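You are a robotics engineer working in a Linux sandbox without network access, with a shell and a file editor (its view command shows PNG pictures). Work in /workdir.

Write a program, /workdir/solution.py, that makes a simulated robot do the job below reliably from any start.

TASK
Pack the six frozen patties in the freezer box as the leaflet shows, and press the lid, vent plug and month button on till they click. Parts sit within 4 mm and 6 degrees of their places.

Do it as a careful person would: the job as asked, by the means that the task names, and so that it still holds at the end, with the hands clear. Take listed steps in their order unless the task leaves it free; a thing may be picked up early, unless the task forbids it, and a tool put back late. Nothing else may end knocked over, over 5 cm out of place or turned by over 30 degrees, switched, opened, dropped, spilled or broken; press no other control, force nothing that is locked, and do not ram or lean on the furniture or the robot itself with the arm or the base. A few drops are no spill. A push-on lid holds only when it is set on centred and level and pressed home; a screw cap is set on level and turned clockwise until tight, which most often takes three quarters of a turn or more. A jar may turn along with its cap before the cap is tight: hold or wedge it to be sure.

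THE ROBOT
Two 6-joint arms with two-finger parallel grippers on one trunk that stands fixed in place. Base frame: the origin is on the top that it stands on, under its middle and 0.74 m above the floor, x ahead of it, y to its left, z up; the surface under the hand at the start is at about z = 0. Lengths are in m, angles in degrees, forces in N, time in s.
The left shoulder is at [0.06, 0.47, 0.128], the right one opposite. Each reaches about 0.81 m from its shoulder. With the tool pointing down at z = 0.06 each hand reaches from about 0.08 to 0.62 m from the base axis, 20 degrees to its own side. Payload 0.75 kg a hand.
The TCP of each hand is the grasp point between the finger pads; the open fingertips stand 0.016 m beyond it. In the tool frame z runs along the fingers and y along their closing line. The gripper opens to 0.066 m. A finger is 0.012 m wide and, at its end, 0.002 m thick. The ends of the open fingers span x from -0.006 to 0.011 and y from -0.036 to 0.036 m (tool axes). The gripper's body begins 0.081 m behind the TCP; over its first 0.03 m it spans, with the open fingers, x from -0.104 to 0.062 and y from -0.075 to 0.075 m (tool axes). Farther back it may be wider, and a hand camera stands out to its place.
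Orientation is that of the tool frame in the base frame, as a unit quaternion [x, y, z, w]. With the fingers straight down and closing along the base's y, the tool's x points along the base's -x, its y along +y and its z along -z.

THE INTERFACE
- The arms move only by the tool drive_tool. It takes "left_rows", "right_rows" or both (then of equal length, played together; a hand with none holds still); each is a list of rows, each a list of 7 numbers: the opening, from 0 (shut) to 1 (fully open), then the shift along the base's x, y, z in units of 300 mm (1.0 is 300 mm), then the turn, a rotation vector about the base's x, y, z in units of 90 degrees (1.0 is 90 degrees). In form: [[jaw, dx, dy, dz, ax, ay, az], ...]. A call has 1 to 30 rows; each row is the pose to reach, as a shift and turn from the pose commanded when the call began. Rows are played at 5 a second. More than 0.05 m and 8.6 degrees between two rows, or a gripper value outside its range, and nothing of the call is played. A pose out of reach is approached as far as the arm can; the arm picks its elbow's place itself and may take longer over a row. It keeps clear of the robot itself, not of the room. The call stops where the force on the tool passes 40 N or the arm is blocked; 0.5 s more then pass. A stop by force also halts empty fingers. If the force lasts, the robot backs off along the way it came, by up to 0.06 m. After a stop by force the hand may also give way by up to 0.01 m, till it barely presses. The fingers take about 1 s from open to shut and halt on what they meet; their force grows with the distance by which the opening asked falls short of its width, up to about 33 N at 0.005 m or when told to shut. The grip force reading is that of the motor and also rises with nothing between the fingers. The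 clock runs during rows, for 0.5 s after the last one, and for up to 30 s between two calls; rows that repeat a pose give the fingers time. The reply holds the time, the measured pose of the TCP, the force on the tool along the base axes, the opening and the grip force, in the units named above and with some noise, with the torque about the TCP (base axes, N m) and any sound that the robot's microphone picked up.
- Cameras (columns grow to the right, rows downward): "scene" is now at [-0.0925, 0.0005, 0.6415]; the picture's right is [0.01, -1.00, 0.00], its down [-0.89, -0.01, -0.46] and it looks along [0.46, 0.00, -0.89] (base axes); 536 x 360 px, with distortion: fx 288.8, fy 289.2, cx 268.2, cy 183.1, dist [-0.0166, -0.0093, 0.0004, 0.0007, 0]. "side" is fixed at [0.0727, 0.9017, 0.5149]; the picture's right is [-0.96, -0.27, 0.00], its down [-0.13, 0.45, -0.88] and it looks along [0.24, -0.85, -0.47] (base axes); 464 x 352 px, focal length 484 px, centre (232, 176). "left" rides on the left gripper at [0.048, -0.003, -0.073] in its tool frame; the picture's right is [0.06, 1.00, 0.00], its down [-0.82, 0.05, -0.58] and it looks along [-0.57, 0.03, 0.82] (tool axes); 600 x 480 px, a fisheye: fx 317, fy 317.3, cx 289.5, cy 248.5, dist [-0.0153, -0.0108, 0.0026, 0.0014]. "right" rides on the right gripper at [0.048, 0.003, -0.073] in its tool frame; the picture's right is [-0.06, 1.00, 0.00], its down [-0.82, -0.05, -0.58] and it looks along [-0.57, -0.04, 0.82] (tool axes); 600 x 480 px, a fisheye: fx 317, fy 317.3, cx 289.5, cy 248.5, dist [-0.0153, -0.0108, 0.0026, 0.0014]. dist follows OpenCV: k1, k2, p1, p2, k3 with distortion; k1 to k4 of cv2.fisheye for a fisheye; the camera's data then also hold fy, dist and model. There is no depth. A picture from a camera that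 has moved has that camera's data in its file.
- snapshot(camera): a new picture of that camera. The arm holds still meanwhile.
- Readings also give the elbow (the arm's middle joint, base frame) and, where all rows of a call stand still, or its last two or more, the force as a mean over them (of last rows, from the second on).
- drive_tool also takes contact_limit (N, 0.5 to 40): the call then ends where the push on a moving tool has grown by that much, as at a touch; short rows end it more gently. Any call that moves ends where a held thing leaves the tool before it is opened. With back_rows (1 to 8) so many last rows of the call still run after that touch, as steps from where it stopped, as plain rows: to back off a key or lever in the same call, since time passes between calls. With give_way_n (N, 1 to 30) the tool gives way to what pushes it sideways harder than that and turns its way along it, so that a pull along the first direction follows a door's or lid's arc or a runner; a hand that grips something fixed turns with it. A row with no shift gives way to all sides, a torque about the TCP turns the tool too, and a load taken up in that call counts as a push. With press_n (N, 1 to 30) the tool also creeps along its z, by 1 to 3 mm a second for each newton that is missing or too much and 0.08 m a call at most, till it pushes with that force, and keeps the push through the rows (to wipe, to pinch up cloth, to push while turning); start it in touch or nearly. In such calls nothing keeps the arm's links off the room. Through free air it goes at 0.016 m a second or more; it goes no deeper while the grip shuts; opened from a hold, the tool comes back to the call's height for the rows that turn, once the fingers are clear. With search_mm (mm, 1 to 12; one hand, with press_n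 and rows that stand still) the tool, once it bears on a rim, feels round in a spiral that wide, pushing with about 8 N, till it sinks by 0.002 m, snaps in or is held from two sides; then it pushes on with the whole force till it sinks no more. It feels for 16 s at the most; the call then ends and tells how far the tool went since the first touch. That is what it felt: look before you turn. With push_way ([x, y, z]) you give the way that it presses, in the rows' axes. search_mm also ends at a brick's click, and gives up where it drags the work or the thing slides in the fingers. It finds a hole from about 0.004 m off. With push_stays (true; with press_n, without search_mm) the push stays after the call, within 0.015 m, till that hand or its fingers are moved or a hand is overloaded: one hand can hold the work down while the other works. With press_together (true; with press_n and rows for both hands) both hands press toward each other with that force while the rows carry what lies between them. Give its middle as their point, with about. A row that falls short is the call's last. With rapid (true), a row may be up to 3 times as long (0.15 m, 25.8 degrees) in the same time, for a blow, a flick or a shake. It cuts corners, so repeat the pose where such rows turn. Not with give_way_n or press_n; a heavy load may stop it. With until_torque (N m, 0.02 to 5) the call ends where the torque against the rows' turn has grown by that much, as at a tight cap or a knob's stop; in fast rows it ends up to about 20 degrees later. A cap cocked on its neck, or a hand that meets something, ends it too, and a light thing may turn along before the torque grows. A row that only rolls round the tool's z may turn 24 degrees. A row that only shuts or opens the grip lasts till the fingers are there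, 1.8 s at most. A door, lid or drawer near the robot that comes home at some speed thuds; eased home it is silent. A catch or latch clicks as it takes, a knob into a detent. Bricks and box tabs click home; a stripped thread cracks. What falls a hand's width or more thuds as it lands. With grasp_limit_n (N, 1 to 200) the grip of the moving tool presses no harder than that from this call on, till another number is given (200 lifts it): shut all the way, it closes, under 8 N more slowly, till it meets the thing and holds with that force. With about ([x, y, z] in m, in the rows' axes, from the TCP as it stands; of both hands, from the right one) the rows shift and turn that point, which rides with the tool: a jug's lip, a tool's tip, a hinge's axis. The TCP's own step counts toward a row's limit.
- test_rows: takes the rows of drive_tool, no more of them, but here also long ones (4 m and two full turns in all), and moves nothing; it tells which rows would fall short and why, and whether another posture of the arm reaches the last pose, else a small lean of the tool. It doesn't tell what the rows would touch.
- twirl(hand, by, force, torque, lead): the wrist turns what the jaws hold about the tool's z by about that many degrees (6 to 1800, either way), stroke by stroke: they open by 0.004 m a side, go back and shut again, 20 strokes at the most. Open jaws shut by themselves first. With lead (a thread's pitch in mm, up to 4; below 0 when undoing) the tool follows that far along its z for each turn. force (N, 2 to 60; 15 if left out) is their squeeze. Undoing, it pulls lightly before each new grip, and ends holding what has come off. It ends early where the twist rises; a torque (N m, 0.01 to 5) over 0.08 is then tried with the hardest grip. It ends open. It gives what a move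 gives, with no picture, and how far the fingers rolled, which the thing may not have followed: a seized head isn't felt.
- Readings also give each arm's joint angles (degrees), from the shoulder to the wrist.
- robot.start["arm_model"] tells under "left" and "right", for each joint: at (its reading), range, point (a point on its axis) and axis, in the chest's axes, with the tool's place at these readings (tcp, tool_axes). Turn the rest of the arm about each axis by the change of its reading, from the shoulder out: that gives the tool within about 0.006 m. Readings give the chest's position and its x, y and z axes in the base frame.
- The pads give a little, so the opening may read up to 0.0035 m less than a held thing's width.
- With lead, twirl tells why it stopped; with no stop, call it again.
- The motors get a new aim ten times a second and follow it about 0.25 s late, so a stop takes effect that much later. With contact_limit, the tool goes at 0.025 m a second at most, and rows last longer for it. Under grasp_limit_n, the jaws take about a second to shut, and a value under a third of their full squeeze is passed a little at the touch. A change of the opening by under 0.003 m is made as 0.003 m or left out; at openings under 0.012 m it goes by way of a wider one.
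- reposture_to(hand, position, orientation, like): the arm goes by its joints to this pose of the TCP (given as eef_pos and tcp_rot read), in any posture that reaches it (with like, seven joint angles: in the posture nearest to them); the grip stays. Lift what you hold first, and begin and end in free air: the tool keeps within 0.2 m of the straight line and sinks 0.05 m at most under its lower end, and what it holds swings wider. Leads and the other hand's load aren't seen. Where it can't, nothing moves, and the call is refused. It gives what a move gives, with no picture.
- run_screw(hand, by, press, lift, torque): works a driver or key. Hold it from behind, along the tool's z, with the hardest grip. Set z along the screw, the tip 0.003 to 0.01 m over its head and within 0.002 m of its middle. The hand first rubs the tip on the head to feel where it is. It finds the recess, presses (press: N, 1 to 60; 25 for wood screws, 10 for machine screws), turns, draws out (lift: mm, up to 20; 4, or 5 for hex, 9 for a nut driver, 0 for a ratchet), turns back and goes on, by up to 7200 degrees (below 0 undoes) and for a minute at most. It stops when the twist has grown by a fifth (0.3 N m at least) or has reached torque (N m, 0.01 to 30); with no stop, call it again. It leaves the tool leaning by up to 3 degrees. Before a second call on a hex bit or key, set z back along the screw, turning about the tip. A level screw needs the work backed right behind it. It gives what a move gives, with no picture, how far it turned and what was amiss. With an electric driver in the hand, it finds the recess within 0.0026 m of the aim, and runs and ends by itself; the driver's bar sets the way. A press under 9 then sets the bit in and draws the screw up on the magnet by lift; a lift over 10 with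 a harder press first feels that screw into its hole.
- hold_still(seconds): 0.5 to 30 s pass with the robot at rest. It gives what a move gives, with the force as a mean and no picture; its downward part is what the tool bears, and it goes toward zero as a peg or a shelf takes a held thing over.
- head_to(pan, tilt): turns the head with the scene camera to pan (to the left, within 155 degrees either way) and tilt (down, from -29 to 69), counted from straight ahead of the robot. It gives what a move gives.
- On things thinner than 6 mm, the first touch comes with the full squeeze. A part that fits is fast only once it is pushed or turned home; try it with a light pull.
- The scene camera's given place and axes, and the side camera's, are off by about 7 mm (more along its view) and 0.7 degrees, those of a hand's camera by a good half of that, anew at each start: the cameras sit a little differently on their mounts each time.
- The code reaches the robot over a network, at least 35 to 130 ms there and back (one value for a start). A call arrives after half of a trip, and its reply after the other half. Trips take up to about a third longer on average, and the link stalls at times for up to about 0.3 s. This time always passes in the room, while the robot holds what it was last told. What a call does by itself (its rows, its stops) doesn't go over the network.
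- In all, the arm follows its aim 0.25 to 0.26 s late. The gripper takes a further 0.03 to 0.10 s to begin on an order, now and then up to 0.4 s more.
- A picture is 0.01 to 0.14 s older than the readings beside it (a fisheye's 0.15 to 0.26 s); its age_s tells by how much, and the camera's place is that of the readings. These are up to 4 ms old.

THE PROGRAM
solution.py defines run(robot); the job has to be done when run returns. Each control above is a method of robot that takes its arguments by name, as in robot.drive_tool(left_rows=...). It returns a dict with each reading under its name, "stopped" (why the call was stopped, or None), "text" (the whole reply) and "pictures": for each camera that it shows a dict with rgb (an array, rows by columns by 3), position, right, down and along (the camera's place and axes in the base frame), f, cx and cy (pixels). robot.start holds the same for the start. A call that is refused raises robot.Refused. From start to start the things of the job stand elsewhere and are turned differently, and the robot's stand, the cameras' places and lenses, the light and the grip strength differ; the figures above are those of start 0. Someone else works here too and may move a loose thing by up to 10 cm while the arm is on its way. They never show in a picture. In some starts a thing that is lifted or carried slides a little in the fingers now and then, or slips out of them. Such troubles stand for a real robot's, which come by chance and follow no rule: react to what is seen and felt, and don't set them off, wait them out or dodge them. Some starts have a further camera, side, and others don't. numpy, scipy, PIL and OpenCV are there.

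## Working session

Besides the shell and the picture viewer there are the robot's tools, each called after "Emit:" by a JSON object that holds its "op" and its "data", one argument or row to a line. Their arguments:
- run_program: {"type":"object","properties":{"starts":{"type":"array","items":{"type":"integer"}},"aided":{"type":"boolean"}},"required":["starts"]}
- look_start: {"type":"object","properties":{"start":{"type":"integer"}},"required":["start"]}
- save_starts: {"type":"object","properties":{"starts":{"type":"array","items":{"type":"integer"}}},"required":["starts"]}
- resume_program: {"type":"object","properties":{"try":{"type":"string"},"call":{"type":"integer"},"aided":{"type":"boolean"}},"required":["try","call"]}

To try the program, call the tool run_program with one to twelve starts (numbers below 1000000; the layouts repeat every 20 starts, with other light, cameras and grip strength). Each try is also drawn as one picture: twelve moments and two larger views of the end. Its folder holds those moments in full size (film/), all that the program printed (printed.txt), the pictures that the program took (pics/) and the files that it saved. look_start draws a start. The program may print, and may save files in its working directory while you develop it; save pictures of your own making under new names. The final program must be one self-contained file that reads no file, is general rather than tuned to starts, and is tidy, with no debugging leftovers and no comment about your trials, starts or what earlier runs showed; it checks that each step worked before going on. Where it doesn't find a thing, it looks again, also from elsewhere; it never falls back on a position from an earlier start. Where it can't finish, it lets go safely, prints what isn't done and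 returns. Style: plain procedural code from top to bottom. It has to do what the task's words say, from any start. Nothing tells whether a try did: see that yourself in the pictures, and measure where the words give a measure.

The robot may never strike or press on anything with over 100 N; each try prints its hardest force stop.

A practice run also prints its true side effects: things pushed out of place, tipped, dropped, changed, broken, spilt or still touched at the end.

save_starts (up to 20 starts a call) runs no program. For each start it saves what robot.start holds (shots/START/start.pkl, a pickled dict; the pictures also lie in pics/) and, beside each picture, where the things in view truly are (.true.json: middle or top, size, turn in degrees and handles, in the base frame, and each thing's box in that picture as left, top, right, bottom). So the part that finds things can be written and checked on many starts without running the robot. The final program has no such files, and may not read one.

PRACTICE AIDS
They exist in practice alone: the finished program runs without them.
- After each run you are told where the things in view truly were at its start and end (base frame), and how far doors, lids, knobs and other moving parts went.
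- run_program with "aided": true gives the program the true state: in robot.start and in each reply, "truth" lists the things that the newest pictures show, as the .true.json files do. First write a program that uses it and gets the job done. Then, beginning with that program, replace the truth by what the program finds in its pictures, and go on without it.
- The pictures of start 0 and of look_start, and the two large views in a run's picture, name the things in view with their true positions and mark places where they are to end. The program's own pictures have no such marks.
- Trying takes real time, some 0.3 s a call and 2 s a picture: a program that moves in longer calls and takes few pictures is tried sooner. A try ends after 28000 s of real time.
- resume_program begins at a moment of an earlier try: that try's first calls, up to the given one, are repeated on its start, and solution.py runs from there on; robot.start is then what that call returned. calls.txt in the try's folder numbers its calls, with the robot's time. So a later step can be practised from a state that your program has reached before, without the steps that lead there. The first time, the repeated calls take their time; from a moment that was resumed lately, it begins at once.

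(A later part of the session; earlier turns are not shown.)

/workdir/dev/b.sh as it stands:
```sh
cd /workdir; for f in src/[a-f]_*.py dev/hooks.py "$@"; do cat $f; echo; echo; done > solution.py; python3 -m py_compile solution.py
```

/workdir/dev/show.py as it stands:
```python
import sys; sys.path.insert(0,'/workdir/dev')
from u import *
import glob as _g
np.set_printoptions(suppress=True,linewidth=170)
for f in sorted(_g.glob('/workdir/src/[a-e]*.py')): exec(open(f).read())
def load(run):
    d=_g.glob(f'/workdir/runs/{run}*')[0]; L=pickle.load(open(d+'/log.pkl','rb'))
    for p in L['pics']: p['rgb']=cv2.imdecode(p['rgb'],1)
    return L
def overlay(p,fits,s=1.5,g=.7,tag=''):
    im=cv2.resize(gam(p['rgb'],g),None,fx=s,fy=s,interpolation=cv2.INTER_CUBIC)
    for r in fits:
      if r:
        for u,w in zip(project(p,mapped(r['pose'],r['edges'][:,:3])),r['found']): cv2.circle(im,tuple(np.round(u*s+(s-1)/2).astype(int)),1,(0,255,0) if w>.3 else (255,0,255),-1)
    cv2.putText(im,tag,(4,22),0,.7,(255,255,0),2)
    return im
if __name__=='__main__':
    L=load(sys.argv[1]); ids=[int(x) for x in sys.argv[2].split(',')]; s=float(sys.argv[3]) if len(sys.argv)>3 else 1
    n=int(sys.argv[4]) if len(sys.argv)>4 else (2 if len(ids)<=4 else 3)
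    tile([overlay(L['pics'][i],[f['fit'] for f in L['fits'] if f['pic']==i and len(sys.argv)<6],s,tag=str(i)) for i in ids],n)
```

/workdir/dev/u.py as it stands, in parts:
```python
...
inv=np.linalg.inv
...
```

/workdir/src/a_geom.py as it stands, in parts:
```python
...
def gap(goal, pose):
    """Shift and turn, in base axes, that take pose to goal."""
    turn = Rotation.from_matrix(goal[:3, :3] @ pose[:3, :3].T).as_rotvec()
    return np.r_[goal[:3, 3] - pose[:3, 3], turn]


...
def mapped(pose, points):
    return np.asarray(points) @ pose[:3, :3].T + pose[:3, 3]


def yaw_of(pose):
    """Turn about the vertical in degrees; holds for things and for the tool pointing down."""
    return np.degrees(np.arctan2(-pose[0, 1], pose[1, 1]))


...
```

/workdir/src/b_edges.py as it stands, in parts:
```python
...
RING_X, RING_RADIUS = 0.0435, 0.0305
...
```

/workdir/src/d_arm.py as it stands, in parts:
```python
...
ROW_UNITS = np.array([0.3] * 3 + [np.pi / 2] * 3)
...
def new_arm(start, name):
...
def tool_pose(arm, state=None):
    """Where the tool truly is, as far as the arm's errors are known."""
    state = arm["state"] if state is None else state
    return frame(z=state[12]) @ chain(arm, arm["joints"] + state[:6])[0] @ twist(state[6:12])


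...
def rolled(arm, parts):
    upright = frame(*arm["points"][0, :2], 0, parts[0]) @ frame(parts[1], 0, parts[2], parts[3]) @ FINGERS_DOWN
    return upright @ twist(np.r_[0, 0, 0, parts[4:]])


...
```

```bash
cd /workdir && head -12 runs/015_start106/printed.txt; grep -A14 "^--- 19" layouts.txt | tail -4; grep -n -A22 "===== pack .*plug" runs/013_start119/printed.txt | head -24; grep -A3 "===== pack .*plug" runs/013_start113/printed.txt | head -8
```

```text
{'stopped': None, 'text': 'every row is in reach', 'every row is in reach': '', 'truth': [{'name': 'freezer box', 'centre': [0.179, 0.097, 0.037], 'size': [0.172, 0.11, 0.073], 'yaw': -179.0, 'tilt': 0, 'foot_top_z': [0.0, 0.073]}, {'name': 'patty rack', 'centre': [0.295, 0.408, 0.015], 'size': [0.163, 0.101, 0.022], 'yaw': -90.0, 'tilt': 0, 'foot_top_z': [0.004, 0.026]}, {'name': 'frozen patty', 'centre': [0.232, 0.269, 0.012], 'size': [0.054, 0.053, 0.016], 'yaw': -90.0, 'tilt': 0, 'foot_top_z': [0.004, 0.02]}, {'name': 'frozen patty', 'centre': [0.332, 0.269, 0.012], 'size': [0.054, 0.053, 0.016], 'yaw': 40.0, 'tilt': 0, 'foot_top_z': [0.004, 0.02]}, {'name': 'patty rack', 'centre': [0.432, 0.408, 0.015], 'size': [0.163, 0.101, 0.022], 'yaw': -90.0, 'tilt': 0, 'foot_top_z': [0.004, 0.026]}, {'name': 'frozen patty', 'centre': [0.432, 0.269, 0.012], 'size': [0.054, 0.053, 0.016], 'yaw': -20.0, 'tilt': 0, 'foot_top_z': [0.004, 0.02]}, {'name': 'frozen patty', 'centre': [0.232, -0.169, 0.012], 'size': [0.054, 0.053, 0.016], 'yaw': 110.0, 'tilt': 0, 'foot_top_z': [0.004, 0.02]}, {'name': 'patty rack', 'centre': [0.291, -0.308, 0.015], 'size': [0.163, 0.101, 0.022], 'yaw': -90.0, 'tilt': 0, 'foot_top_z': [0.004, 0.026]}, {'name': 'frozen patty', 'centre': [0.332, -0.169, 0.012], 'size': [0.054, 0.053, 0.016], 'yaw':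 50.0, 'tilt': 0, 'foot_top_z': [0.004, 0.02]}, {'name': 'frozen patty', 'centre': [0.432, -0.169, 0.012], 'size': [0.054, 0.053, 0.016], 'yaw': -180.0, 'tilt': 0, 'foot_top_z': [0.004, 0.02]}, {'name': 'freezer box lid', 'centre': [0.43, -0.301, 0.019], 'size': [0.18, 0.118, 0.029], 'yaw': -90.0, 'tilt': 0, 'foot_top_z': [0.004, 0.033]}, {'name': 'vent plug', 'centre': [0.196, 0.473, 0.011], 'size': [0.024, 0.024, 0.014], 'yaw': 135.0, 'tilt': 0, 'foot_top_z': [0.004, 0.019]}, {'name': 'month button', 'centre': [0.111, -0.232, 0.007], 'size': [0.036, 0.036, 0.014], 'yaw': 1.0, 'tilt': 0, 'foot_top_z': [0.0, 0.015]}, {'name': 'red tray', 'centre': [0.332, -0.265, 0.006], 'size': [0.27, 0.33, 0.012], 'yaw': -90.0, 'tilt': 0, 'foot_top_z': [0.0, 0.012]}, {'name': 'freezer box leaflet', 'centre': [0.593, 0.05, 0.133], 'size': [0.42, 0.193, 0.265], 'yaw': -90.0, 'tilt': 0, 'foot_top_z': [0.0, 0.265]}, {'name': 'black tray', 'centre': [0.332, 0.365, 0.006], 'size': [0.27, 0.33, 0.012], 'yaw': -90.0, 'tilt': 0, 'foot_top_z': [0.0, 0.012]}], 'pictures': {}}
{'stopped': None, 'text': 'left hand would fall short: row 1 (row 1: the arm is stretched; short by 0.8 m and 0.0 degrees; no clear posture reaches the last pose from here)', 'left hand would fall short': 'row 1 (row 1: the arm is stretched; short by 0.8 m and 0.0 degrees; no clear posture reaches the last pose from here)', 'truth': [{'name': 'freezer box', 'centre': [0.179, 0.097, 0.037], 'size': [0.172, 0.11, 0.073], 'yaw': -179.0, 'tilt': 0, 'foot_top_z': [0.0, 0.073]}, {'name': 'patty rack', 'centre': [0.295, 0.408, 0.015], 'size': [0.163, 0.101, 0.022], 'yaw': -90.0, 'tilt': 0, 'foot_top_z': [0.004, 0.026]}, {'name': 'frozen patty', 'centre': [0.232, 0.269, 0.012], 'size': [0.054, 0.053, 0.016], 'yaw': -90.0, 'tilt': 0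, 'foot_top_z': [0.004, 0.02]}, {'name': 'frozen patty', 'centre': [0.332, 0.269, 0.012], 'size': [0.054, 0.053, 0.016], 'yaw': 40.0, 'tilt': 0, 'foot_top_z': [0.004, 0.02]}, {'name': 'patty rack', 'centre': [0.432, 0.408, 0.015], 'size': [0.163, 0.101, 0.022], 'yaw': -90.0, 'tilt': 0, 'foot_top_z': [0.004, 0.026]}, {'name': 'frozen patty', 'centre': [0.432, 0.269, 0.012], 'size': [0.054, 0.053, 0.016], 'yaw': -20.0, 'tilt': 0, 'foot_top_z': [0.004, 0.02]}, {'name': 'frozen patty', 'centre': [0.232, -0.169, 0.012], 'size': [0.054, 0.053, 0.016], 'yaw': 110.0, 'tilt': 0, 'foot_top_z': [0.004, 0.02]}, {'name': 'patty rack', 'centre': [0.291, -0.308, 0.015], 'size': [0.163, 0.101, 0.022], 'yaw': -90.0, 'tilt': 0, 'foot_top_z': [0.004, 0.026]}, {'name': 'frozen patty', 'centre': [0.332, -0.169, 0.012], 'size': [0.054, 0.053, 0.016], 'yaw': 50.0, 'tilt': 0, 'foot_top_z': [0.004, 0.02]}, {'name': 'frozen patty', 'centre': [0.432, -0.169, 0.012], 'size': [0.054, 0.053, 0.016], 'yaw': -180.0, 'tilt': 0, 'foot_top_z': [0.004, 0.02]}, {'name': 'freezer box lid', 'centre': [0.43, -0.301, 0.019], 'size': [0.18, 0.118, 0.029], 'yaw': -90.0, 'tilt': 0, 'foot_top_z': [0.004, 0.033]}, {'name': 'vent plug', 'centre': [0.196, 0.473, 0.011], 'size': [0.024, 0.024, 0.014], 'yaw': 135.0, 'tilt': 0, 'foot_top_z': [0.004, 0.019]}, {'name': 'month button', 'centre': [0.111, -0.232, 0.007], 'size': [0.036, 0.036, 0.014], 'yaw': 1.0, 'tilt': 0, 'foot_top_z': [0.0, 0.015]}, {'name': 'red tray', 'centre': [0.332, -0.265, 0.006], 'size': [0.27, 0.33, 0.012], 'yaw': -90.0, 'tilt': 0, 'foot_top_z': [0.0, 0.012]}, {'name': 'freezer box leaflet', 'centre': [0.593, 0.05, 0.133], 'size': [0.42, 0.193, 0.265], 'yaw': -90.0, 'tilt': 0, 'foot_top_z': [0.0, 0.265]}, {'name': 'black tray', 'centre': [0.332, 0.365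, 0.006], 'size': [0.27, 0.33, 0.012], 'yaw': -90.0, 'tilt': 0, 'foot_top_z': [0.0, 0.012]}], 'pictures': {}}
bearing 0 wrist    0 lean   0  81b  81b  81b  79b  26b   .    .    .    .    . 
bearing 0 wrist   20 lean   0  81b  81b  81b  81b  80b  48b  23b   .    .    . 
bearing 0 wrist   45 lean   0 102b  81b  81b  81b  81b  81b  61b  39b   .    . 
bearing 0 wrist   90 lean   0 110b  94b  79b  79b  79b  79b  63b  43b   .    . 
bearing 0 wrist  135 lean   0 100b  80b  79b  79b  76b  67b  50b  34b   .    . 
bearing 0 wrist  160 lean   0  79b  78b  76b  76b  56b  34b   9b   .    .    . 
bearing 0 wrist    0 lean  10  81b  81b  80b  79b   .    .    .    .    .    . 
bearing 0 wrist    0 lean  20  81b  81b  81b  78b   .    .    .    .    .    . 
bearing 0 wrist    0 lean  30  80b  80b  80b  76b   .    .    .    .    .    . 
bearing 0 wrist   30 lean  20  87b  81b  81b  81b  80b  76b   .    .    .    . 
   freezer box lid [0.48, -0.251, 0.019] [0.18, 0.118, 0.029] -90.0 [0.004, 0.033] []
   vent plug [0.178, 0.48, 0.007] [0.024, 0.024, 0.014] -46.0 [0.0, 0.015] []
   month button [0.087, -0.269, 0.007] [0.036, 0.036, 0.014] -66.0 [0.0, 0.015] []
   red tray [0.382, -0.215, 0.006] [0.27, 0.33, 0.012] -90.0 [0.0, 0.012] []
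219:===== pack [1015.5, 555] ('plug', [0.163, 0.48])
220-  [94] lid 1.00 n181 at [208.1  14.4  77.1] 1.5 moved [-19.    5.1  -0.    0.4] true [0.211, 0.015] z0.065 y4.0 t0
221-  [95] plug 0.63 n137 at [176.8 476.5   2.5] 0.0 moved [14.3 -3.5  0.5  0. ] true [0.178, 0.481] z0.0 y-46.0 t0
222-  [96] plug 0.57 n136 at [178.7 477.2   0.9] -0.0 moved [ 1.9  0.7 -1.6 -0. ] true [0.178, 0.481] z0.0 y-46.0 t0
223-   > lower z 0.0214 miss [  0.2   1.  -62.5  -0.    0.1   0. ] F [-1.5 -0.5  3.5] 0.0625
224-TROUBLE something is in the fingers' way at the plug
225-===== survey [1060.5, 578] 
226-  [97] scene
227-  [98] lid 1.00 n169 at [208.5  13.9  77.1] 1.6 moved [ 6.  -3.6  0.2 -4.4] true [0.211, 0.015] z0.065 y4.0 t0
228-   > survey leaflet [0.553 0.119] plug[170 477] button[  90 -275] 
229:===== pack [1072.8, 584] ('plug', [0.17, 0.477])
230-  [99] plug 0.70 n138 at [178.3 477.    1.7] 0.0 moved [ 8.3 -0.5 -0.3  0. ] true [0.178, 0.481] z0.0 y-46.0 t0
231-  [100] plug 0.60 n136 at [178.5 477.3   1.2] -0.0 moved [ 0.3  0.3 -0.5 -0. ] true [0.178, 0.481] z0.0 y-46.0 t0
232-   > lower z 0.0217 miss [  1.7   0.5 -80.5  -0.   -0.6   0. ] F [-1.  -0.2  2.3] 0.0805
233-TROUBLE something is in the fingers' way at the plug
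234-===== survey [1102.2, 602] 
235-  [101] scene
236-  [102] lid 1.00 n170 at [208.6  13.6  77.1] 1.6 moved [ 6.1 -3.9  0.2 -4.4] true [0.211, 0.015] z0.065 y4.0 t0
237-   > survey leaflet [0.554 0.119] plug[170 477] button[  90 -275] 
238:===== pack [1114.7, 608] ('plug', [0.17, 0.477])
239-  [103] plug 0.71 n137 at [178.7 477.    1.5] -0.0 moved [ 8.7 -0.5 -0.5 -0. ] true [0.178, 0.481] z0.0 y-46.0 t0
240-  [104] plug 0.54 n136 at [178.9 477.2   1.2] -0.0 moved [ 0.2  0.2 -0.4 -0. ] true [0.178, 0.481] z0.0 y-46.0 t0
241-   > lower z 0.0217 miss [  1.4   0.7 -80.7  -0.1  -0.9   0. ] F [-2.3  0.1  0.8] 0.0807
242-TROUBLE something is in the fingers' way at the plug
===== pack [920.9, 532] ('plug', [0.138, 0.355])
  [82] lid 1.00 n175 at [208.2  13.9  77.1] 0.3 moved [11.1 -1.1  0.1  1.9] true [0.199, 0.01] z0.065 y-1.0 t0
  [83] plug 0.79 n137 at [143.9 365.6   0.7] 0.0 moved [ 6.4 10.6 -1.3  0. ] true [0.139, 0.363] z0.0 y-157.0 t0
  [84] plug 0.75 n137 at [144.3 365.6   0.1] -0.0 moved [ 0.4  0.  -0.7 -0. ] true [0.139, 0.363] z0.0 y-157.0 t0
--
===== pack [975.6, 560] ('plug', [0.15, 0.362])
  [87] plug 0.77 n136 at [144.  364.2   1. ] 0.0 moved [-6.   1.7 -1.   0. ] true [0.139, 0.363] z0.0 y-157.0 t0
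  [88] plug 0.80 n137 at [144.8 364.8   0.5] 0.0 moved [ 0.8  0.6 -0.4  0. ] true [0.139, 0.363] z0.0 y-157.0 t0
```

```bash
cd /workdir && cat > dev/probe_reach.py <<'E'
import re
def run(robot):
  for name,sg in (('left',1),('right',-1)):
    arm=new_arm(robot.start,name)
    here=tool_pose(arm)
    def ok(parts,op):
        goal=rolled(arm,np.array(parts,float))
        out=np.array(parts,float); out[1]=0.25; out[2]=0.14
        rows=[[op]+(gap(T,here)/ROW_UNITS).tolist() for T in (rolled(arm,out),goal)]
        return 'every row' in robot.test_rows(**{name+'_rows':rows})['text']
    def rmin(b,z,w,lean,op):
        lo,hi=0.09,0.218
        for _ in range(7):
            m=(lo+hi)/2
            if ok([b,m,z,w,0,np.radians(lean),0],op): hi=m
            else: lo=m
        return '%.0f'%(hi*1e3)
    if name=='left':
      for op in (0.0,0.5,1.0):
        print('op',op,'lean 0,5,10,20,30,45,60',[rmin(5,0.018,0,l,op) for l in (0,5,10,20,30,45,60)])
      print('wrist165 lean',[rmin(5,0.018,165,-l,.5) for l in (0,10,20,30,45)])
      print('z .03 .06 .09 .11 .14',[rmin(5,z,0,0,.5) for z in (.03,.06,.09,.11,.14)])
      print('bearing lean 20',[rmin(b,0.018,0,20,.5) for b in (-110,-90,-45,0,45)])
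    print(name,'wrist',[(w,rmin(-40*sg,0.018,w,0,.5)) for w in (-160,-120,-90,-45,-20,-10,0,10,20,45,90,120,160)])
E
bash dev/b.sh dev/probe_reach.py
```

```text
(no output)
```

Emit:
{"op": "run_program", "data": {
  "starts": [119],
  "aided": true
}}

```text
start 119: the program ran to its end; ended at 47 s after 434 calls; force stops 0; side effects: none; picture: runs/016_start119/film.png
truly, at the start (base frame, m): freezer box middle [0.326, 0.088, 0.037], turned 99.0 degrees; patty rack middle [0.345, 0.458, 0.015], turned -90.0 degrees; frozen patty middle [0.282, 0.319, 0.012], turned -90.0 degrees; frozen patty middle [0.382, 0.319, 0.012], turned 40.0 degrees; patty rack middle [0.482, 0.458, 0.015], turned -90.0 degrees; frozen patty middle [0.482, 0.319, 0.012], turned -20.0 degrees; frozen patty middle [0.282, -0.119, 0.012], turned 110.0 degrees; patty rack middle [0.341, -0.258, 0.015], turned -90.0 degrees; frozen patty middle [0.382, -0.119, 0.012], turned 50.0 degrees; frozen patty middle [0.482, -0.119, 0.012], turned -180.0 degrees; freezer box lid middle [0.48, -0.251, 0.019], turned -90.0 degrees; vent plug middle [0.178, 0.481, 0.007], turned -46.0 degrees; month button middle [0.087, -0.269, 0.007], turned -66.0 degrees; red tray middle [0.382, -0.215, 0.006], turned -90.0 degrees; freezer box leaflet middle [0.643, 0.1, 0.133], turned -90.0 degrees; black tray middle [0.382, 0.415, 0.006], turned -90.0 degrees
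truly, at the end (base frame, m): freezer box middle [0.326, 0.088, 0.037], turned 99.0 degrees; patty rack middle [0.345, 0.458, 0.015], turned -90.0 degrees; frozen patty middle [0.282, 0.319, 0.012], turned -90.0 degrees; frozen patty middle [0.382, 0.319, 0.012], turned 40.0 degrees; patty rack middle [0.482, 0.458, 0.015], turned -90.0 degrees; frozen patty middle [0.482, 0.319, 0.012], turned -20.0 degrees; frozen patty middle [0.282, -0.119, 0.012], turned 110.0 degrees; patty rack middle [0.341, -0.258, 0.015], turned -90.0 degrees; frozen patty middle [0.382, -0.119, 0.012], turned 50.0 degrees; frozen patty middle [0.482, -0.119, 0.012], turned -180.0 degrees; freezer box lid middle [0.48, -0.251, 0.019], turned -90.0 degrees; vent plug middle [0.178, 0.481, 0.007], turned -46.0 degrees; month button middle [0.087, -0.269, 0.007], turned -66.0 degrees; red tray middle [0.382, -0.215, 0.006], turned -90.0 degrees; freezer box leaflet middle [0.643, 0.1, 0.133], turned -90.0 degrees; black tray middle [0.382, 0.415, 0.006], turned -90.0 degrees
op 0.0 lean 0,5,10,20,30,45,60 ['138', '133', '129', '122', '121', '120', '124']
op 0.5 lean 0,5,10,20,30,45,60 ['138', '133', '129', '122', '121', '120', '124']
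op 1.0 lean 0,5,10,20,30,45,60 ['138', '133', '129', '122', '121', '120', '124']
wrist165 lean ['144', '134', '125', '123', '124']
z .03 .06 .09 .11 .14 ['137', '126', '120', '91', '91']
bearing lean 20 ['117', '120', '121', '120', '122']
left wrist [(-160, '218'), (-120, '180'), (-90, '176'), (-45, '174'), (-20, '150'), (-10, '141'), (0, '135'), (10, '145'), (20, '154'), (45, '177'), (90, '179'), (120, '181'), (160, '147')]
right wrist [(-160, '147'), (-120, '181'), (-90, '178'), (-45, '176'), (-20, '153'), (-10, '144'), (0, '134'), (10, '140'), (20, '150'), (45, '174'), (90, '177'), (120, '180'), (160, '218')]
```

```bash
cd /workdir && grep -A14 "===== pack .*button" runs/013_start103/printed.txt | head -36 | cut -c1-170; python3 dev/show.py 013_start103 $(grep -A4 "===== pack .*button" runs/013_start103/printed.txt | grep "] button" | head -4 | sed 's/.*\[\([0-9]*\)\] button.*/\1/' | paste -sd,) 1 2
```

```text
===== pack [1191.5, 656] ('button', [0.185, -0.253])
  [105] lid 0.99 n169 at [209.2  34.4  77.7] -1.8 moved [15.5 -7.5  0.8 -1.6] true [0.193, 0.042] z0.065 y-1.0 t0
  [106] button 0.76 n136 at [ 199.9 -263.     2.6] -0.0 moved [ 14.9 -10.5   0.6  -0. ] true [0.192, -0.256] z0.004 y-129.0 t0
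  [107] button 0.83 n135 at [ 199.1 -263.2    3.7] 0.0 moved [-0.9 -0.2  1.1  0. ] true [0.192, -0.256] z0.004 y-129.0 t0
   > lower z 0.0242 miss [ 0.5  0.7  0.9 -0.1  0.1 -0. ] F [-0.1  1.1  5.2] -0.0009
TROUBLE the fingers missed the button
===== survey [1243.1, 677] 
  [108] scene
  [109] lid 0.96 n160 at [193.5  40.6  76.7] -0.2 moved [-4.  -6.9 -0.4 -0.2] true [0.193, 0.042] z0.065 y-1.0 t0
   > survey leaflet [0.508 0.156] button[ 198 -255] 
===== pack [1258.3, 683] ('button', [0.198, -0.255])
  [110] lid 0.98 n169 at [209.4  33.6  77.3] -1.7 moved [16.  -7.1  0.6 -1.5] true [0.193, 0.042] z0.065 y-1.0 t0
  [111] button 0.81 n134 at [ 200.1 -264.9    3. ] -0.0 moved [ 2.6 -9.9  1.  -0. ] true [0.193, -0.256] z0.004 y-127.0 t0
  [112] button 0.90 n135 at [ 199.2 -264.7    3.5] -0.0 moved [-0.9  0.2  0.5 -0. ] true [0.193, -0.256] z0.004 y-127.0 t0
   > lower z 0.0240 miss [-0.6  0.7 -0.6 -0.   0.   0.3] F [1.1 1.2 5.4] 0.0006
TROUBLE the fingers missed the button
===== survey [1308.0, 702] 
  [113] scene
  [114] lid 0.96 n162 at [193.4  40.6  76.6] -0.2 moved [-4.1 -6.9 -0.4 -0.2] true [0.193, 0.042] z0.065 y-1.0 t0
   > survey leaflet [0.508 0.156] button[ 200 -255] 
===== pack [1323.0, 708] ('button', [0.2, -0.255])
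  [115] lid 0.99 n169 at [209.4  32.9  76.9] -1.9 moved [16.  -7.7  0.3 -1.7] true [0.193, 0.042] z0.065 y-1.0 t0
  [116] button 0.82 n134 at [ 201.1 -266.2    3.2] -0.0 moved [  1.1 -11.2   1.2  -0. ] true [0.195, -0.257] z0.004 y-125.0 t0
  [117] button 0.87 n135 at [ 200.5 -266.     3.3] -0.0 moved [-0.6  0.2  0.1 -0. ] true [0.195, -0.257] z0.004 y-125.0 t0
   > lower z 0.0238 miss [ 0.7  0.4  0.4 -0.  -0.1 -0.4] F [0.1 0.  5. ] -0.0004
TROUBLE the fingers missed the button
===== survey [1372.7, 727] 
  [118] scene
  [119] lid 0.96 n163 at [193.3  40.5  76.7] -0.2 moved [-4.2 -7.  -0.4 -0.2] true [0.193, 0.042] z0.065 y-1.0 t0
   > survey leaflet [0.508 0.153] button[ 200 -258] 
===== pack [1387.8, 733] ('button', [0.2, -0.258])
  [120] lid 0.98 n170 at [209.3  32.5  77. ] -1.9 moved [15.9 -8.   0.3 -1.7] true [0.193, 0.042] z0.065 y-1.0 t0
  [121] button 0.79 n134 at [ 201.4 -266.6    2.8] 0.0 moved [ 1.4 -9.1  0.8  0. ] true [0.195, -0.257] z0.004 y-125.0 t0
  [122] button 0.86 n134 at [ 201.  -266.5    3.1] -0.0 moved [-0.4  0.   0.2 -0. ] true [0.195, -0.257] z0.004 y-125.0 t0
   > lower z 0.0236 miss [ 0.7  0.4 -0.1  0.   0.   0. ] F [-1.   1.7  5. ] 0.0001
TROUBLE the fingers missed the button
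```

View /workdir/v.png

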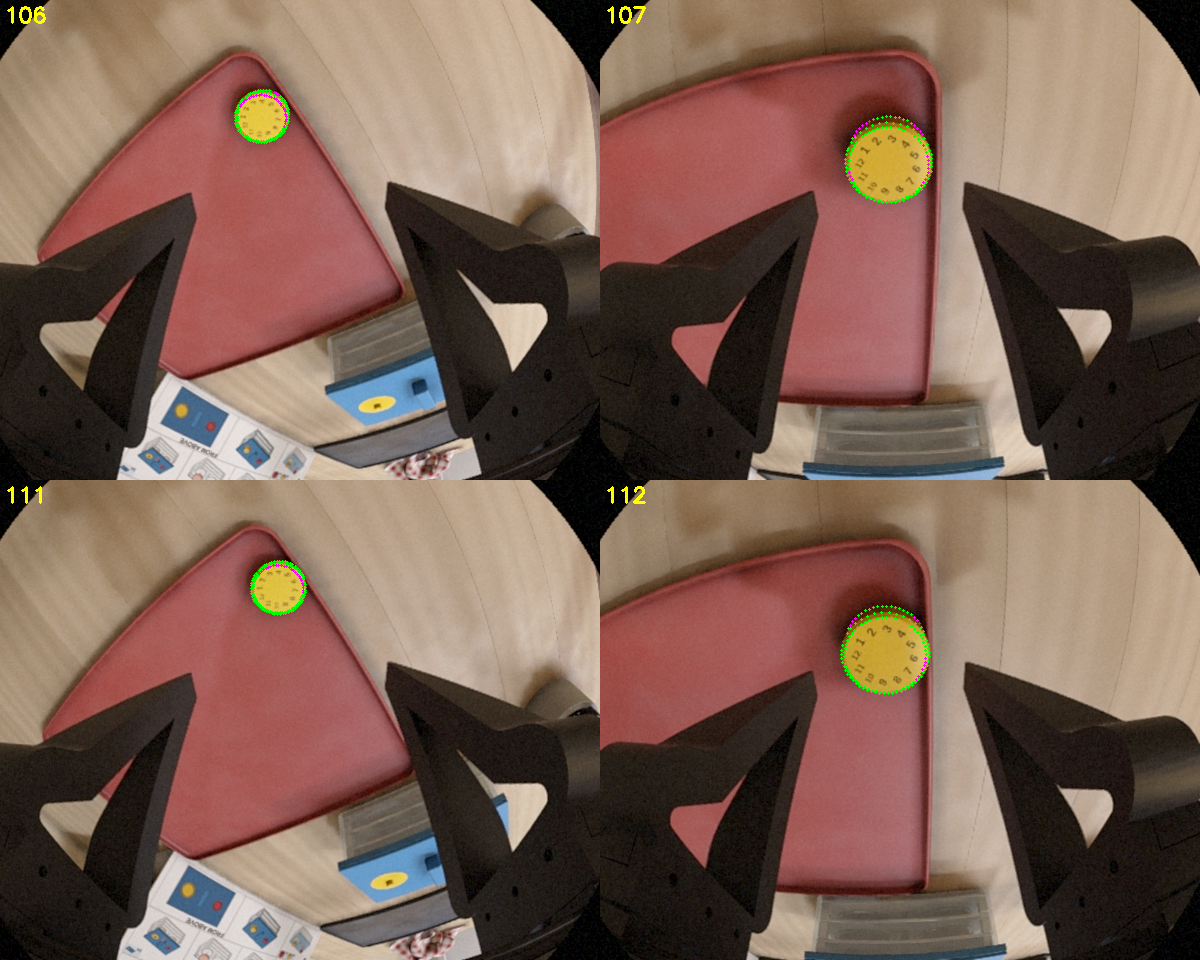

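```bash
cd /workdir && grep -h "> press" runs/013_*/printed.txt | cut -c1-110; for r in 108 109; do grep -A22 "===== pack .*button" runs/013_start$r/printed.txt | tail -12 | cut -c1-150; done
```

```text
   > press 9 9 8 10 12 10 17 19 18 16 17 19 19 22 7 True
   > press 13 7 10 12 15 16 9 True
   > press 1 2 7 10 8 10 8 12 11 15 15 -0 True
   > press 8 4 5 8 10 16 10 14 13 17 20 21 20 6 True
   > press 7 6 10 15 14 16 16 17 17 1 True
   > press 7 5 13 12 11 16 18 16 20 17 4 True
   > press 12 9 13 14 16 6 True
   > press 5 7 12 8 8 13 12 16 18 21 18 21 12 True
   > press 8 7 8 5 10 7 10 13 15 19 19 17 -2 True
   > press 8 5 11 9 10 14 17 16 14 17 20 19 24 8 True
   > press 5 7 10 14 12 -1 True
   > press 4 3 0 -2 3 9 12 13 8 8 9 13 13 18 22 19 4 False
   > press 3 7 5 8 10 15 13 17 16 17 15 18 4 True
   > press 16 13 18 17 21 20 6 True
   > press -0 3 -1 1 2 -3 -3 3 -2 5 12 5 14 11 8 11 5 False
   > press 9 7 12 14 11 15 14 7 True
   > press 9 10 12 12 12 14 15 6 True
   > press 2 3 0 5 3 11 16 12 18 16 15 16 22 -2 True
   > press 8 9 8 11 13 12 12 14 18 18 20 10 True
   > press 7 6 9 13 13 14 15 17 3 True
   > press 8 7 7 13 13 11 6 True
   > press 5 9 5 14 7 16 9 14 14 17 -0 True
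   > press 9 6 7 8 14 13 12 -3 True
   > press 12 7 11 10 13 15 18 17 20 7 True
   > press 5 4 4 9 6 12 11 13 16 15 21 0 True
   > press 3 9 7 7 10 14 12 15 14 17 16 -1 True
  [100] held button 0.78 n112 at [ 2.5 -0.  18.9] change [-0.1 -0.   0.1 -0.  -0.1 -0. ]
   > lower z 0.0999 miss [-0.2  0.3 -0.2 -0.1  0.2  0.2] F [1.7 3.9 2.8] 0.0002
   > lower z 0.0968 miss [-0.2  0.3 -2.6 -0.1  0.  -0. ] F [ -3.9 -10.1   0.8] 0.0026
   > release opening 0.0469 
  [101] lid 1.00 n148 at [215.1  -1.   77. ] -1.0 moved [ 0.4 -0.2  0.  -0.1] true [0.213, -0.001] z0.065 y0.0 t0
  [101] button 0.76 n135 at [269.3  -2.7  78.6] 59.1 moved [-0.  -0.7  1.7  0. ] true [0.267, -0.001] z0.079 y-48.0 t0
off button [-0.2 -0.7  1.7]
   > lower z 0.1105 miss [ 0.  -0.5 -9.  -0.2  0.   0. ] F [-0.1  1.2  3.1] 0.009
   > press 4 3 0 -2 3 9 12 13 8 8 9 13 13 18 22 19 4 False
  [102] lid 1.00 n151 at [214.9  -1.1  76.3] -1.0 moved [-0.1 -0.1 -0.7  0. ] true [0.213, -0.001] z0.065 y0.0 t0
  [102] button 0.73 n135 at [269.   -2.7  78.3] 59.1 moved [-0.3 -0.   1.3  0. ] true [0.267, -0.001] z0.079 y-48.0 t0
off button [-0.3 -0.6  2. ]
  [97] held button 0.77 n111 at [ 3.7  0.  16. ] change [ 0.   0.  -0.  -0.1  0.1  0. ]
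   > lower z 0.0970 miss [ 0.9 -0.7 -3.3 -0.3  0.  -0. ] F [2.5 6.6 6.5] 0.0033
  [98] held button 0.83 n112 at [ 3.6  0.  16.1] change [-0.  -0.   0.1 -0.1  0.   0. ]
  [98] lid 0.98 n113 at [210.4  44.7  77.4] -2.9 moved [-0. -0.  0.  0.] true [0.196, 0.043] z0.065 y-2.0 t0
  [99] held button 0.79 n112 at [ 3.7  0.1 15.9] change [ 0.1  0.  -0.1 -0.1  0.   0. ]
  [99] lid 0.98 n112 at [210.5  44.8  77.5] -2.9 moved [ 0.   0.1  0.1 -0. ] true [0.196, 0.043] z0.065 y-2.0 t0
  [100] held button 0.79 n112 at [ 3.7  0.1 16. ] change [-0.   0.   0.  -0.1 -0.   0. ]
   > lower z 0.0970 miss [ 0.3  0.3 -1.3  0.  -0.1  0.1] F [2.6 6.2 2.5] 0.0013
   > lower z 0.0944 miss [-0.1 -0.4 -1.9 -0.3  0.  -0. ] F [0.4 2.3 5.1] 0.0019
   > release opening 0.0470 
  [101] lid 0.97 n144 at [210.6  45.3  77.3] -2.8 moved [ 0.1  0.5 -0.1  0.1] true [0.196, 0.043] z0.065 y-2.0 t0
  [101] button 0.76 n135 at [264.8  42.3  78.9] 117.1 moved [-0.2 -0.2  1.5 -0. ] true [0.25, 0.041] z0.079 y165.0 t0
```

```bash
cd /workdir && for d in runs/013_*; do echo $(basename $d) $(grep "^off patty" $d/printed.txt | sed 's/off patty//'); done; for d in runs/013_*; do echo $(basename $d) $(grep "^off rack" $d/printed.txt | sed 's/off rack//'); done
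```

```text
013_start102 [-1. 0.6 -0. ] [ 1.3 0.4 -0.6] [ 0.9 0. -0.3] [ 1.1 -2.9 -1.7] [-0.8 -0.5 0.4] [ 1.2 2.2 -0.2]
013_start103 [-4. 1.6 -0.7] [ 1.7 1.1 -1.2] [ 0.4 -0.1 -0.4] [ 0.8 -0. -0.2] [ 0.8 -0.2 -0.1] [ 0.2 1.6 -0. ]
013_start104 [-3.5 0.6 -0.5] [-1.8 0.5 -0.1] [-1.1 -1.6 -0.1] [ 0. -0.4 0.5] [-0.4 0. 0.5] [ 0.8 0.9 -0.8]
013_start105 [ 1. -1.1 -1.4] [ 4.2 0.2 -1.3] [-3.7 -0.3 0.4] [ 1. 1. -0.3] [-0.7 1.2 0.7]
013_start106 [-0.2 1.2 -0.7] [-0.1 0.2 0.3] [ 0. 0.2 -0.4] [-0.3 0.5 0.7] [-0.3 0.8 0.3] [ 0.3 -1.4 -0.7]
013_start108 [-0.2 0.1 -0.2] [-0.3 0.2 0.6] [-3.2 1.6 0.7] [0.5 0.4 0.8] [1. 0.5 0. ] [ 0.6 0.4 -0.1]
013_start109 [-2.5 -0.9 0.2] [-0.3 0.3 -0.3] [-0.1 0.1 -0.5] [ 0.1 -0.1 0.1] [-1.5 1. 3.1] [ 0.2 0.9 -0.6]
013_start110 [-0.1 1.2 -0.4] [-0.6 0.1 -0.2] [ 1.4 1.8 -1. ] [ 0. -1.4 -0.5] [ 0.3 -1.6 -0.2] [ 0.4 -0.9 -0.5]
013_start113 [-0.2 3. -1.6] [-0.4 0.5 -0.4] [-0.3 0.6 -0.3] [0.4 1.5 0. ] [-2.4 0.4 2.3] [-0.3 2. -0.1]
013_start117 [ 1.7 1.8 -1.6] [-0. 1.2 -0.5] [ 0.1 0. -0.3] [ 1.3 1.5 -0. ] [-0.7 0.7 0.7] [ 0.2 1.1 -0.2]
013_start118 [0.1 0.6 0.2] [0.3 1.4 0.1] [ 1. -1.3 -0.2] [ 0.7 2. -0.6] [0.1 0.6 0.3] [ 0.1 -0.2 0.1]
013_start119 [ 0.4 0.1 -1.3] [-2.5 -0.1 -0. ] [-0.1 0. -0.2] [ 2.8 0.6 -0.7] [-0.1 -0.7 0.6] [ 0.2 0.6 -0.3]
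013_start102 [-0.6 -0.4 0.4] [-0.6 -1.2 0.4] [-0.1 -0.7 0.1]
013_start103 [-0.7 -1.4 0.4] [-0. -0.4 0.4] [1.4 0.3 0.1]
013_start104 [-1.3 -0.9 0.2] [-0.8 0.2 0.2] [0.2 0. 0.2]
013_start105 [ 1. -1.5 0.5] [-1.6 -0.8 0.4] [0.8 0.3 0.2]
013_start106 [-0.8 -1.2 0.5] [-0.2 -1.2 0.5] [ 0.7 -0.1 0.1]
013_start108 [ 0.6 -0.7 0.4] [-0.3 -0.2 0.3] [ 0.5 -0. 0.1]
013_start109 [-0.3 -0.1 0.2] [0.4 0.5 0.2] [-0.6 0.9 0.2]
013_start110 [-0.8 -1.5 0.6] [-0.8 -0.5 0.5] [0.5 1.3 0.3]
013_start113 [-0.6 -0.6 0.4] [-0.9 -0.7 0.4] [1.1 1.3 0.2]
013_start117 [-0.2 -0.5 0.4] [-0.3 -0.9 0.3] [1.4 0.8 0.1]
013_start118 [-0.3 -1.1 0.5] [-0.2 -0.6 0.2] [-0.7 0.8 0.2]
013_start119 [ 0.6 -0.1 0.2] [0.7 0. 0.2] [0.6 0.7 0.2]
```

```bash
cd /workdir && for r in 103 104 105 108 113 119 102; do echo "== $r"; grep -B6 "^off patty" runs/013_start$r/printed.txt | awk -v RS='--\n' '{ n=split($0,a,"\n"); s=a[n-1]; gsub(/[][]/," ",s); split(s,v," "); if (v[3]*v[3]+v[4]*v[4]>7.5) print $0 }' | cut -c1-150; done
```

```text
== 103
  [20] held patty 1.00 n49 at [ 2.7  0.3 22.3] change [-0.   0.1 -0.  -0.  -0.   0. ]
   > lower z 0.0893 miss [-0.   0.2 -0.3 -0.2 -0.1 -0.2] F [-0.2 -0.8  3.8] 0.0003
   > lower z 0.0405 miss [ 0.1  0.  -1.   0.2 -0.  -0.1] F [-0.5 -1.4  4.2] 0.001
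   > release opening 0.0559 
  [21] rack 0.88 n241 at [191.   39.7   4. ] 179.6 moved [-0.6 -0.1  0.1  0.1] true [0.191, 0.041] z0.004 y179.0 t0
  [21] patty 1.00 n60 at [143.5  41.6   7.3] 59.7 moved [-4.5  1.6 -0.6  0. ] true [0.143, 0.044] z0.008 y-28.0 t0
off patty [-4.   1.6 -0.7]

== 104
  [20] held patty 1.00 n48 at [ 2.2  0.1 20.9] change [ 0.  0.  0. -0.  0.  0.]
   > lower z 0.0879 miss [-0.5  0.4 -0.9  0.  -0.   0.1] F [ 0.4 -1.   3.6] 0.0009
   > lower z 0.0405 miss [ 0.5  0.   0.2 -0.1 -0.3  0.2] F [-1.   1.1  1.5] -0.0002
   > release opening 0.0563 
  [21] rack 0.88 n242 at [208.2  16.2   3.6] -179.5 moved [-0.5 -0.1  0.1 -0. ] true [0.207, 0.016] z0.004 y-179.0 t0
  [21] patty 1.00 n60 at [161.2  16.4   7.1] 60.3 moved [-3.4  0.5 -0.4 -0. ] true [0.16, 0.016] z0.008 y-27.0 t0
off patty [-3.5  0.6 -0.5]

== 105
  [29] held patty 0.98 n50 at [ 5.1  0.2 21.9] change [ 0.1  0.  -0.1 -0.  -0.   0. ]
   > lower z 0.0889 miss [ 0.7  0.  -0.3 -0.1 -0.1  0. ] F [ 1.2 -3.3  3.4] 0.0003
   > lower z 0.0405 miss [-0.5  0.3 -1.2  0.4  0.1 -0. ] F [ 1.2 -0.7  3.9] 0.0012
   > release opening 0.0562 
  [30] rack 0.76 n162 at [193.1  36.3   4. ] 179.5 moved [-0.5  0.1 -0.1 -0.1] true [0.196, 0.039] z0.004 y178.0 t0
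  [30] patty 1.00 n60 at [240.8  36.2   6.7] 69.7 moved [ 3.1  0.7 -1.5  0. ] true [0.243, 0.037] z0.008 y108.0 t0
off patty [ 4.2  0.2 -1.3]

  [44] held patty 1.00 n50 at [ 4.9 -0.  21.7] change [ 0.   0.  -0.1 -0.  -0.1  0. ]
   > lower z 0.0887 miss [ 0.2 -0.5  0.9  0.1  0.2  0. ] F [ 0.9 -2.9  3.1] -0.0009
   > lower z 0.0507 miss [-0.2  0.7 -1.2 -0.2  0.1  0. ] F [ 0.7 -2.4  6.2] 0.0012
   > release opening 0.0563 
  [45] rack 0.91 n237 at [189.8  42.6  25.2] 179.3 moved [ 2.3  0.  -0.9 -0.1] true [0.193, 0.039] z0.026 y178.0 t0
  [45] patty 0.98 n60 at [142.6  42.8  29.6] 89.4 moved [-1.7  0.4 -0.5  0. ] true [0.145, 0.041] z0.03 y70.0 t0
off patty [-3.7 -0.3  0.4]

== 108
  [42] held patty 1.00 n50 at [ 4.1 -0.  22. ] change [ 0.1  0.  -0.  -0.  -0.1  0. ]
   > lower z 0.0890 miss [ 0.7 -0.6  1.3 -0.1  0.1 -0. ] F [ 0.8 -2.1  2.5] -0.0013
   > lower z 0.0508 miss [-0.8  0.7 -2.1  0.4  0.2  0. ] F [-1.9  8.3  4.6] 0.0021
   > release opening 0.0603 
  [43] rack 0.85 n238 at [218.7  -4.7  25.7] 179.8 moved [ 0.8 -0.  -0.1  0.1] true [0.213, 0.0] z0.026 y180.0 t0
  [43] patty 1.00 n60 at [172.   -3.   30.4] 89.6 moved [-3.2  2.3  0.6 -0. ] true [0.167, 0.001] z0.03 y76.0 t0
off patty [-3.2  1.6  0.7]

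== 113
  [20] held patty 1.00 n48 at [ 2.   0.3 22.1] change [-0.1  0.   0.1 -0.  -0.   0. ]
   > lower z 0.0891 miss [ 0.2 -0.  -0.   0.2  0.1  0.1] F [ 0.6 -2.5  3.3] 0.0
   > lower z 0.0405 miss [ 0.6 -0.6  0.6 -0.4 -0.1  0.1] F [ 0.4 -2.   3.3] -0.0006
   > release opening 0.0560 
  [21] rack 0.81 n242 at [208.6  15.8   4.2] 179.9 moved [-0.9 -0.2  0.4 -0.1] true [0.2, 0.01] z0.004 y178.0 t0
  [21] patty 1.00 n60 at [165.   18.8   6.6] 60.0 moved [-0.5  2.1 -1.2  0. ] true [0.156, 0.014] z0.008 y-29.0 t0
off patty [-0.2  3.  -1.6]

== 119
  [62] held patty 1.00 n49 at [ 3.   0.4 26. ] change [-0.1  0.   0.1 -0.  -0.3  0. ]
   > lower z 0.0930 miss [ 0.6 -0.8 -0.2 -0.1  0.1 -0.1] F [0.8 3.2 3.8] 0.0002
   > lower z 0.0549 miss [-1.3 -0.9 -3.8 -0.5  0.3  0.1] F [-0.2 -1.5 11.3] 0.0038
   > release opening 0.0560 
  [63] rack 0.75 n161 at [228.3  12.5  25.9] -179.3 moved [ 0.4  0.2 -0.1  0.1] true [0.213, 0.017] z0.026 y-176.0 t0
  [63] patty 0.97 n60 at [274.5  13.6  29.2] -79.3 moved [ 1.8 -0.3 -0.8 -0. ] true [0.258, 0.021] z0.03 y29.0 t0
off patty [ 2.8  0.6 -0.7]

== 102
  [56] held patty 1.00 n49 at [ 1.9  0.2 21.7] change [-0.  -0.  -0.  -0.  -0.1 -0. ]
   > lower z 0.0887 miss [ 0.4  0.2 -0.4 -0.   0.   0.1] F [1.6 3.9 2.8] 0.0004
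   > lower z 0.0510 miss [-0.9 -1.6 -1.9 -0.3  0.2 -0.2] F [4.1 9.6 4.9] 0.0019
   > release opening 0.0568 
  [57] rack 0.76 n165 at [215.3   7.5  26.1] 167.1 moved [ 0.6 -0.3 -0.1  0. ] true [0.209, 0.015] z0.026 y172.0 t0
  [57] patty 1.00 n60 at [258.7  -5.2  28.4] -102.8 moved [ 0.7 -5.  -1.8 -0. ] true [0.253, 0.006] z0.03 y8.0 t0
off patty [ 1.1 -2.9 -1.7]
```

```bash
cd /workdir && cat > dev/drop.py <<'E'
from show import *
import os
for d in sorted(_g.glob('/workdir/runs/%s_*'%sys.argv[1])):
    L=pickle.load(open(d+'/log.pkl','rb')); F=L['fits']; n=0
    for i,f in enumerate(F):
        if f['what']=='patty' and f['fit'] and i>1 and F[i-1]['what']=='rack' and F[i-2]['what']=='held patty' and F[i-1]['pic']==f['pic']:
            n+=1
            call=L['pics'][f['pic']]['call']
            ds=[x for x in L['drive'] if x['call']<call]; k=max(j for j,x in enumerate(ds) if 'set_jaw' in x['by'])
            T=ds[k-1]['T']; grip=F[i-2]['grip']; rel=T@grip; T2=ds[k]['T']
            rk0=[g for g in F[:i-1] if g['what']=='rack'][-1]['pose']; rk1=F[i-1]['pose']
            mv=(f['pose']-rel)[:3,3]-(rk1-rk0)[:3,3]
            R=T[:3,:3].T
            off=mapped(inv(rk1),f['pose'][:3,3]); off[0]-=np.sign(off[0])*RING_X
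            if n<=int(sys.argv[2]): print(d[-3:],n,ds[k]['h'][0],'yaw %4.0f'%yaw_of(T),'grip',np.round(grip[:3,3]*1e3,1),'tilt',np.round(np.degrees(grip[:2,2]),1),'op %.1f>%.1f'%(ds[k-1]['op']*1e3,ds[k]['op']*1e3),'moved(tool)',np.round(R@mv*1e3,1),'hand',np.round(R@(T2-T)[:3,3]*1e3,1)[:2],np.round(R@(ds[k+1]['T']-T)[:3,3]*1e3,1)[:2],'off %.1f'%(norm(off[:2])*1e3))
E
python3 dev/drop.py 013 2
```

```text
Traceback (most recent call last):
  File "/workdir/dev/drop.py", line 3, in <module>
    for d in sorted(_g.glob('/workdir/runs/%s_*'%sys.argv[1])):
                    ^^
NameError: name '_g' is not defined
```

```bash
cd /workdir && sed -i 's/^import os/import os, glob as _g/' dev/drop.py && python3 dev/drop.py 013 2
```

```text
102 1 l yaw  -11 grip [ 2.8  0.1 22. ] tilt [-0.1 -0. ] op 52.6>56.6 moved(tool) [ 0.  -0.1 10.4] hand [0.1 0.1] [-0.9 -2.3] off 1.2
102 2 l yaw  -10 grip [ 2.2  0.2 21.1] tilt [ 0.1 -0. ] op 52.2>55.7 moved(tool) [-0.1  0.1 12.2] hand [0.  0.4] [-0.2 -0.4] off 1.3
103 1 l yaw   -0 grip [ 2.7  0.3 22.3] tilt [ 0. -0.] op 52.0>55.9 moved(tool) [ 3.9  1.7 12. ] hand [0.1 0.5] [-0.3 -0.8] off 4.3
103 2 l yaw   -0 grip [ 2.4  0.1 20.8] tilt [0.1 0. ] op 51.9>55.9 moved(tool) [-0.3  1.  13.3] hand [0.  0.1] [ 0.2 -1. ] off 2.0
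104 1 l yaw    0 grip [ 2.2  0.1 20.9] tilt [ 0.1 -0. ] op 52.3>56.3 moved(tool) [ 2.8  0.6 12.4] hand [-0.   0.1] [ 0.5 -0.8] off 3.5
104 2 l yaw    1 grip [ 3.6  0.  20. ] tilt [ 0.1 -0. ] op 52.7>56.5 moved(tool) [ 1.6  0.7 12.6] hand [-0.   0.2] [ 0.2 -0.8] off 1.9
105 1 l yaw   -0 grip [ 3.2  0.2 22.2] tilt [ 0.2 -0. ] op 52.0>56.0 moved(tool) [-1.5 -0.8 11.9] hand [0.3 0.5] [ 1.2 -0.4] off 1.5
105 2 l yaw   -0 grip [ 5.1  0.2 21.9] tilt [-0. -0.] op 52.6>56.2 moved(tool) [-3.6  0.7 13. ] hand [-0.1  0.5] [ 0.6 -0.3] off 4.2
106 1 l yaw    1 grip [ 2.9  0.2 23. ] tilt [-0. -0.] op 51.8>54.9 moved(tool) [-0.1  0.7  8.5] hand [-0.   0.1] [ 0.3 -1.2] off 1.2
106 2 l yaw    1 grip [ 3.3  0.4 22.6] tilt [-0.1 -0. ] op 51.8>53.8 moved(tool) [ 0.1 -0.3 10.1] hand [-0.6 -0.9] [-1.4 -2.2] off 0.2
108 1 l yaw    0 grip [ 3.   0.1 21.8] tilt [ 0.5 -0. ] op 52.4>56.3 moved(tool) [-0.6 -0.8 10.8] hand [-0.1  0.3] [-0.4 -2.3] off 0.2
108 2 l yaw    1 grip [ 2.8  0.1 22.9] tilt [ 0.3 -0. ] op 52.9>56.7 moved(tool) [ 0.   1.1 10.5] hand [ 0.6 -0.1] [-0.1 -0.6] off 0.4
109 1 l yaw   -0 grip [ 2.   0.3 21.8] tilt [ 0.1 -0. ] op 52.1>56.2 moved(tool) [ 2.  -1.1 10.6] hand [-0.8  0.5] [-1.1 -1.2] off 2.6
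109 2 l yaw   -0 grip [ 3.3  0.3 27.7] tilt [-0.5 -0. ] op 51.8>54.0 moved(tool) [-0.  -0.5  5.7] hand [0.8 0.2] [-0.  -1.4] off 0.4
110 1 l yaw    4 grip [ 2.2  0.3 22.8] tilt [ 0. -0.] op 52.0>55.7 moved(tool) [-0.1  0.7  8.6] hand [-0.1 -0. ] [ 0.1 -0.6] off 1.2
110 2 l yaw    4 grip [ 3.6  0.3 22.2] tilt [ 0.1 -0. ] op 52.0>56.0 moved(tool) [ 0.2  0.  10.4] hand [0.1 0.1] [-0.2 -0. ] off 0.7
113 1 l yaw   -0 grip [ 2.   0.3 22.1] tilt [ 0.2 -0. ] op 52.0>56.0 moved(tool) [-0.4  2.2 11.6] hand [0.1 0.2] [ 0.2 -0.6] off 3.0
113 2 l yaw   -0 grip [ 3.8  0.3 22. ] tilt [ 0.2 -0. ] op 51.9>56.0 moved(tool) [0.6 0.3 9.9] hand [0.4 0.4] [ 0.2 -0.7] off 0.6
117 1 l yaw    1 grip [ 2.6  0.2 23.8] tilt [-0.2 -0. ] op 52.0>55.9 moved(tool) [-1.6  1.8  9.9] hand [0.4 0.4] [0.3 0.1] off 2.5
117 2 l yaw    1 grip [ 4.1  0.3 25.3] tilt [-0.1 -0. ] op 52.0>55.9 moved(tool) [-0.1  0.9  7.5] hand [-0.   0.3] [-0.8 -0.3] off 1.2
118 1 l yaw   -0 grip [ 3.3  0.3 21.8] tilt [-0. -0.] op 52.2>56.2 moved(tool) [-0.4  0.1 11.7] hand [0.1 0.3] [ 0.2 -0.7] off 0.6
118 2 l yaw   -0 grip [ 3.8  0.4 21.8] tilt [ 0. -0.] op 52.0>56.0 moved(tool) [-0.1  0.5 10.9] hand [0.4 0.2] [-0.5 -1.5] off 1.4
119 1 l yaw    1 grip [ 2.9  0.1 22.3] tilt [ 0.1 -0. ] op 52.8>57.1 moved(tool) [ 0.7  0.2 12.3] hand [0.1 0.2] [ 0.1 -0.2] off 0.5
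119 2 l yaw    1 grip [ 3.  -0.  21.8] tilt [ 0.6 -0. ] op 52.8>55.4 moved(tool) [ 1.8  0.  11.7] hand [0.7 1.8] [0.9 1.4] off 2.5
```

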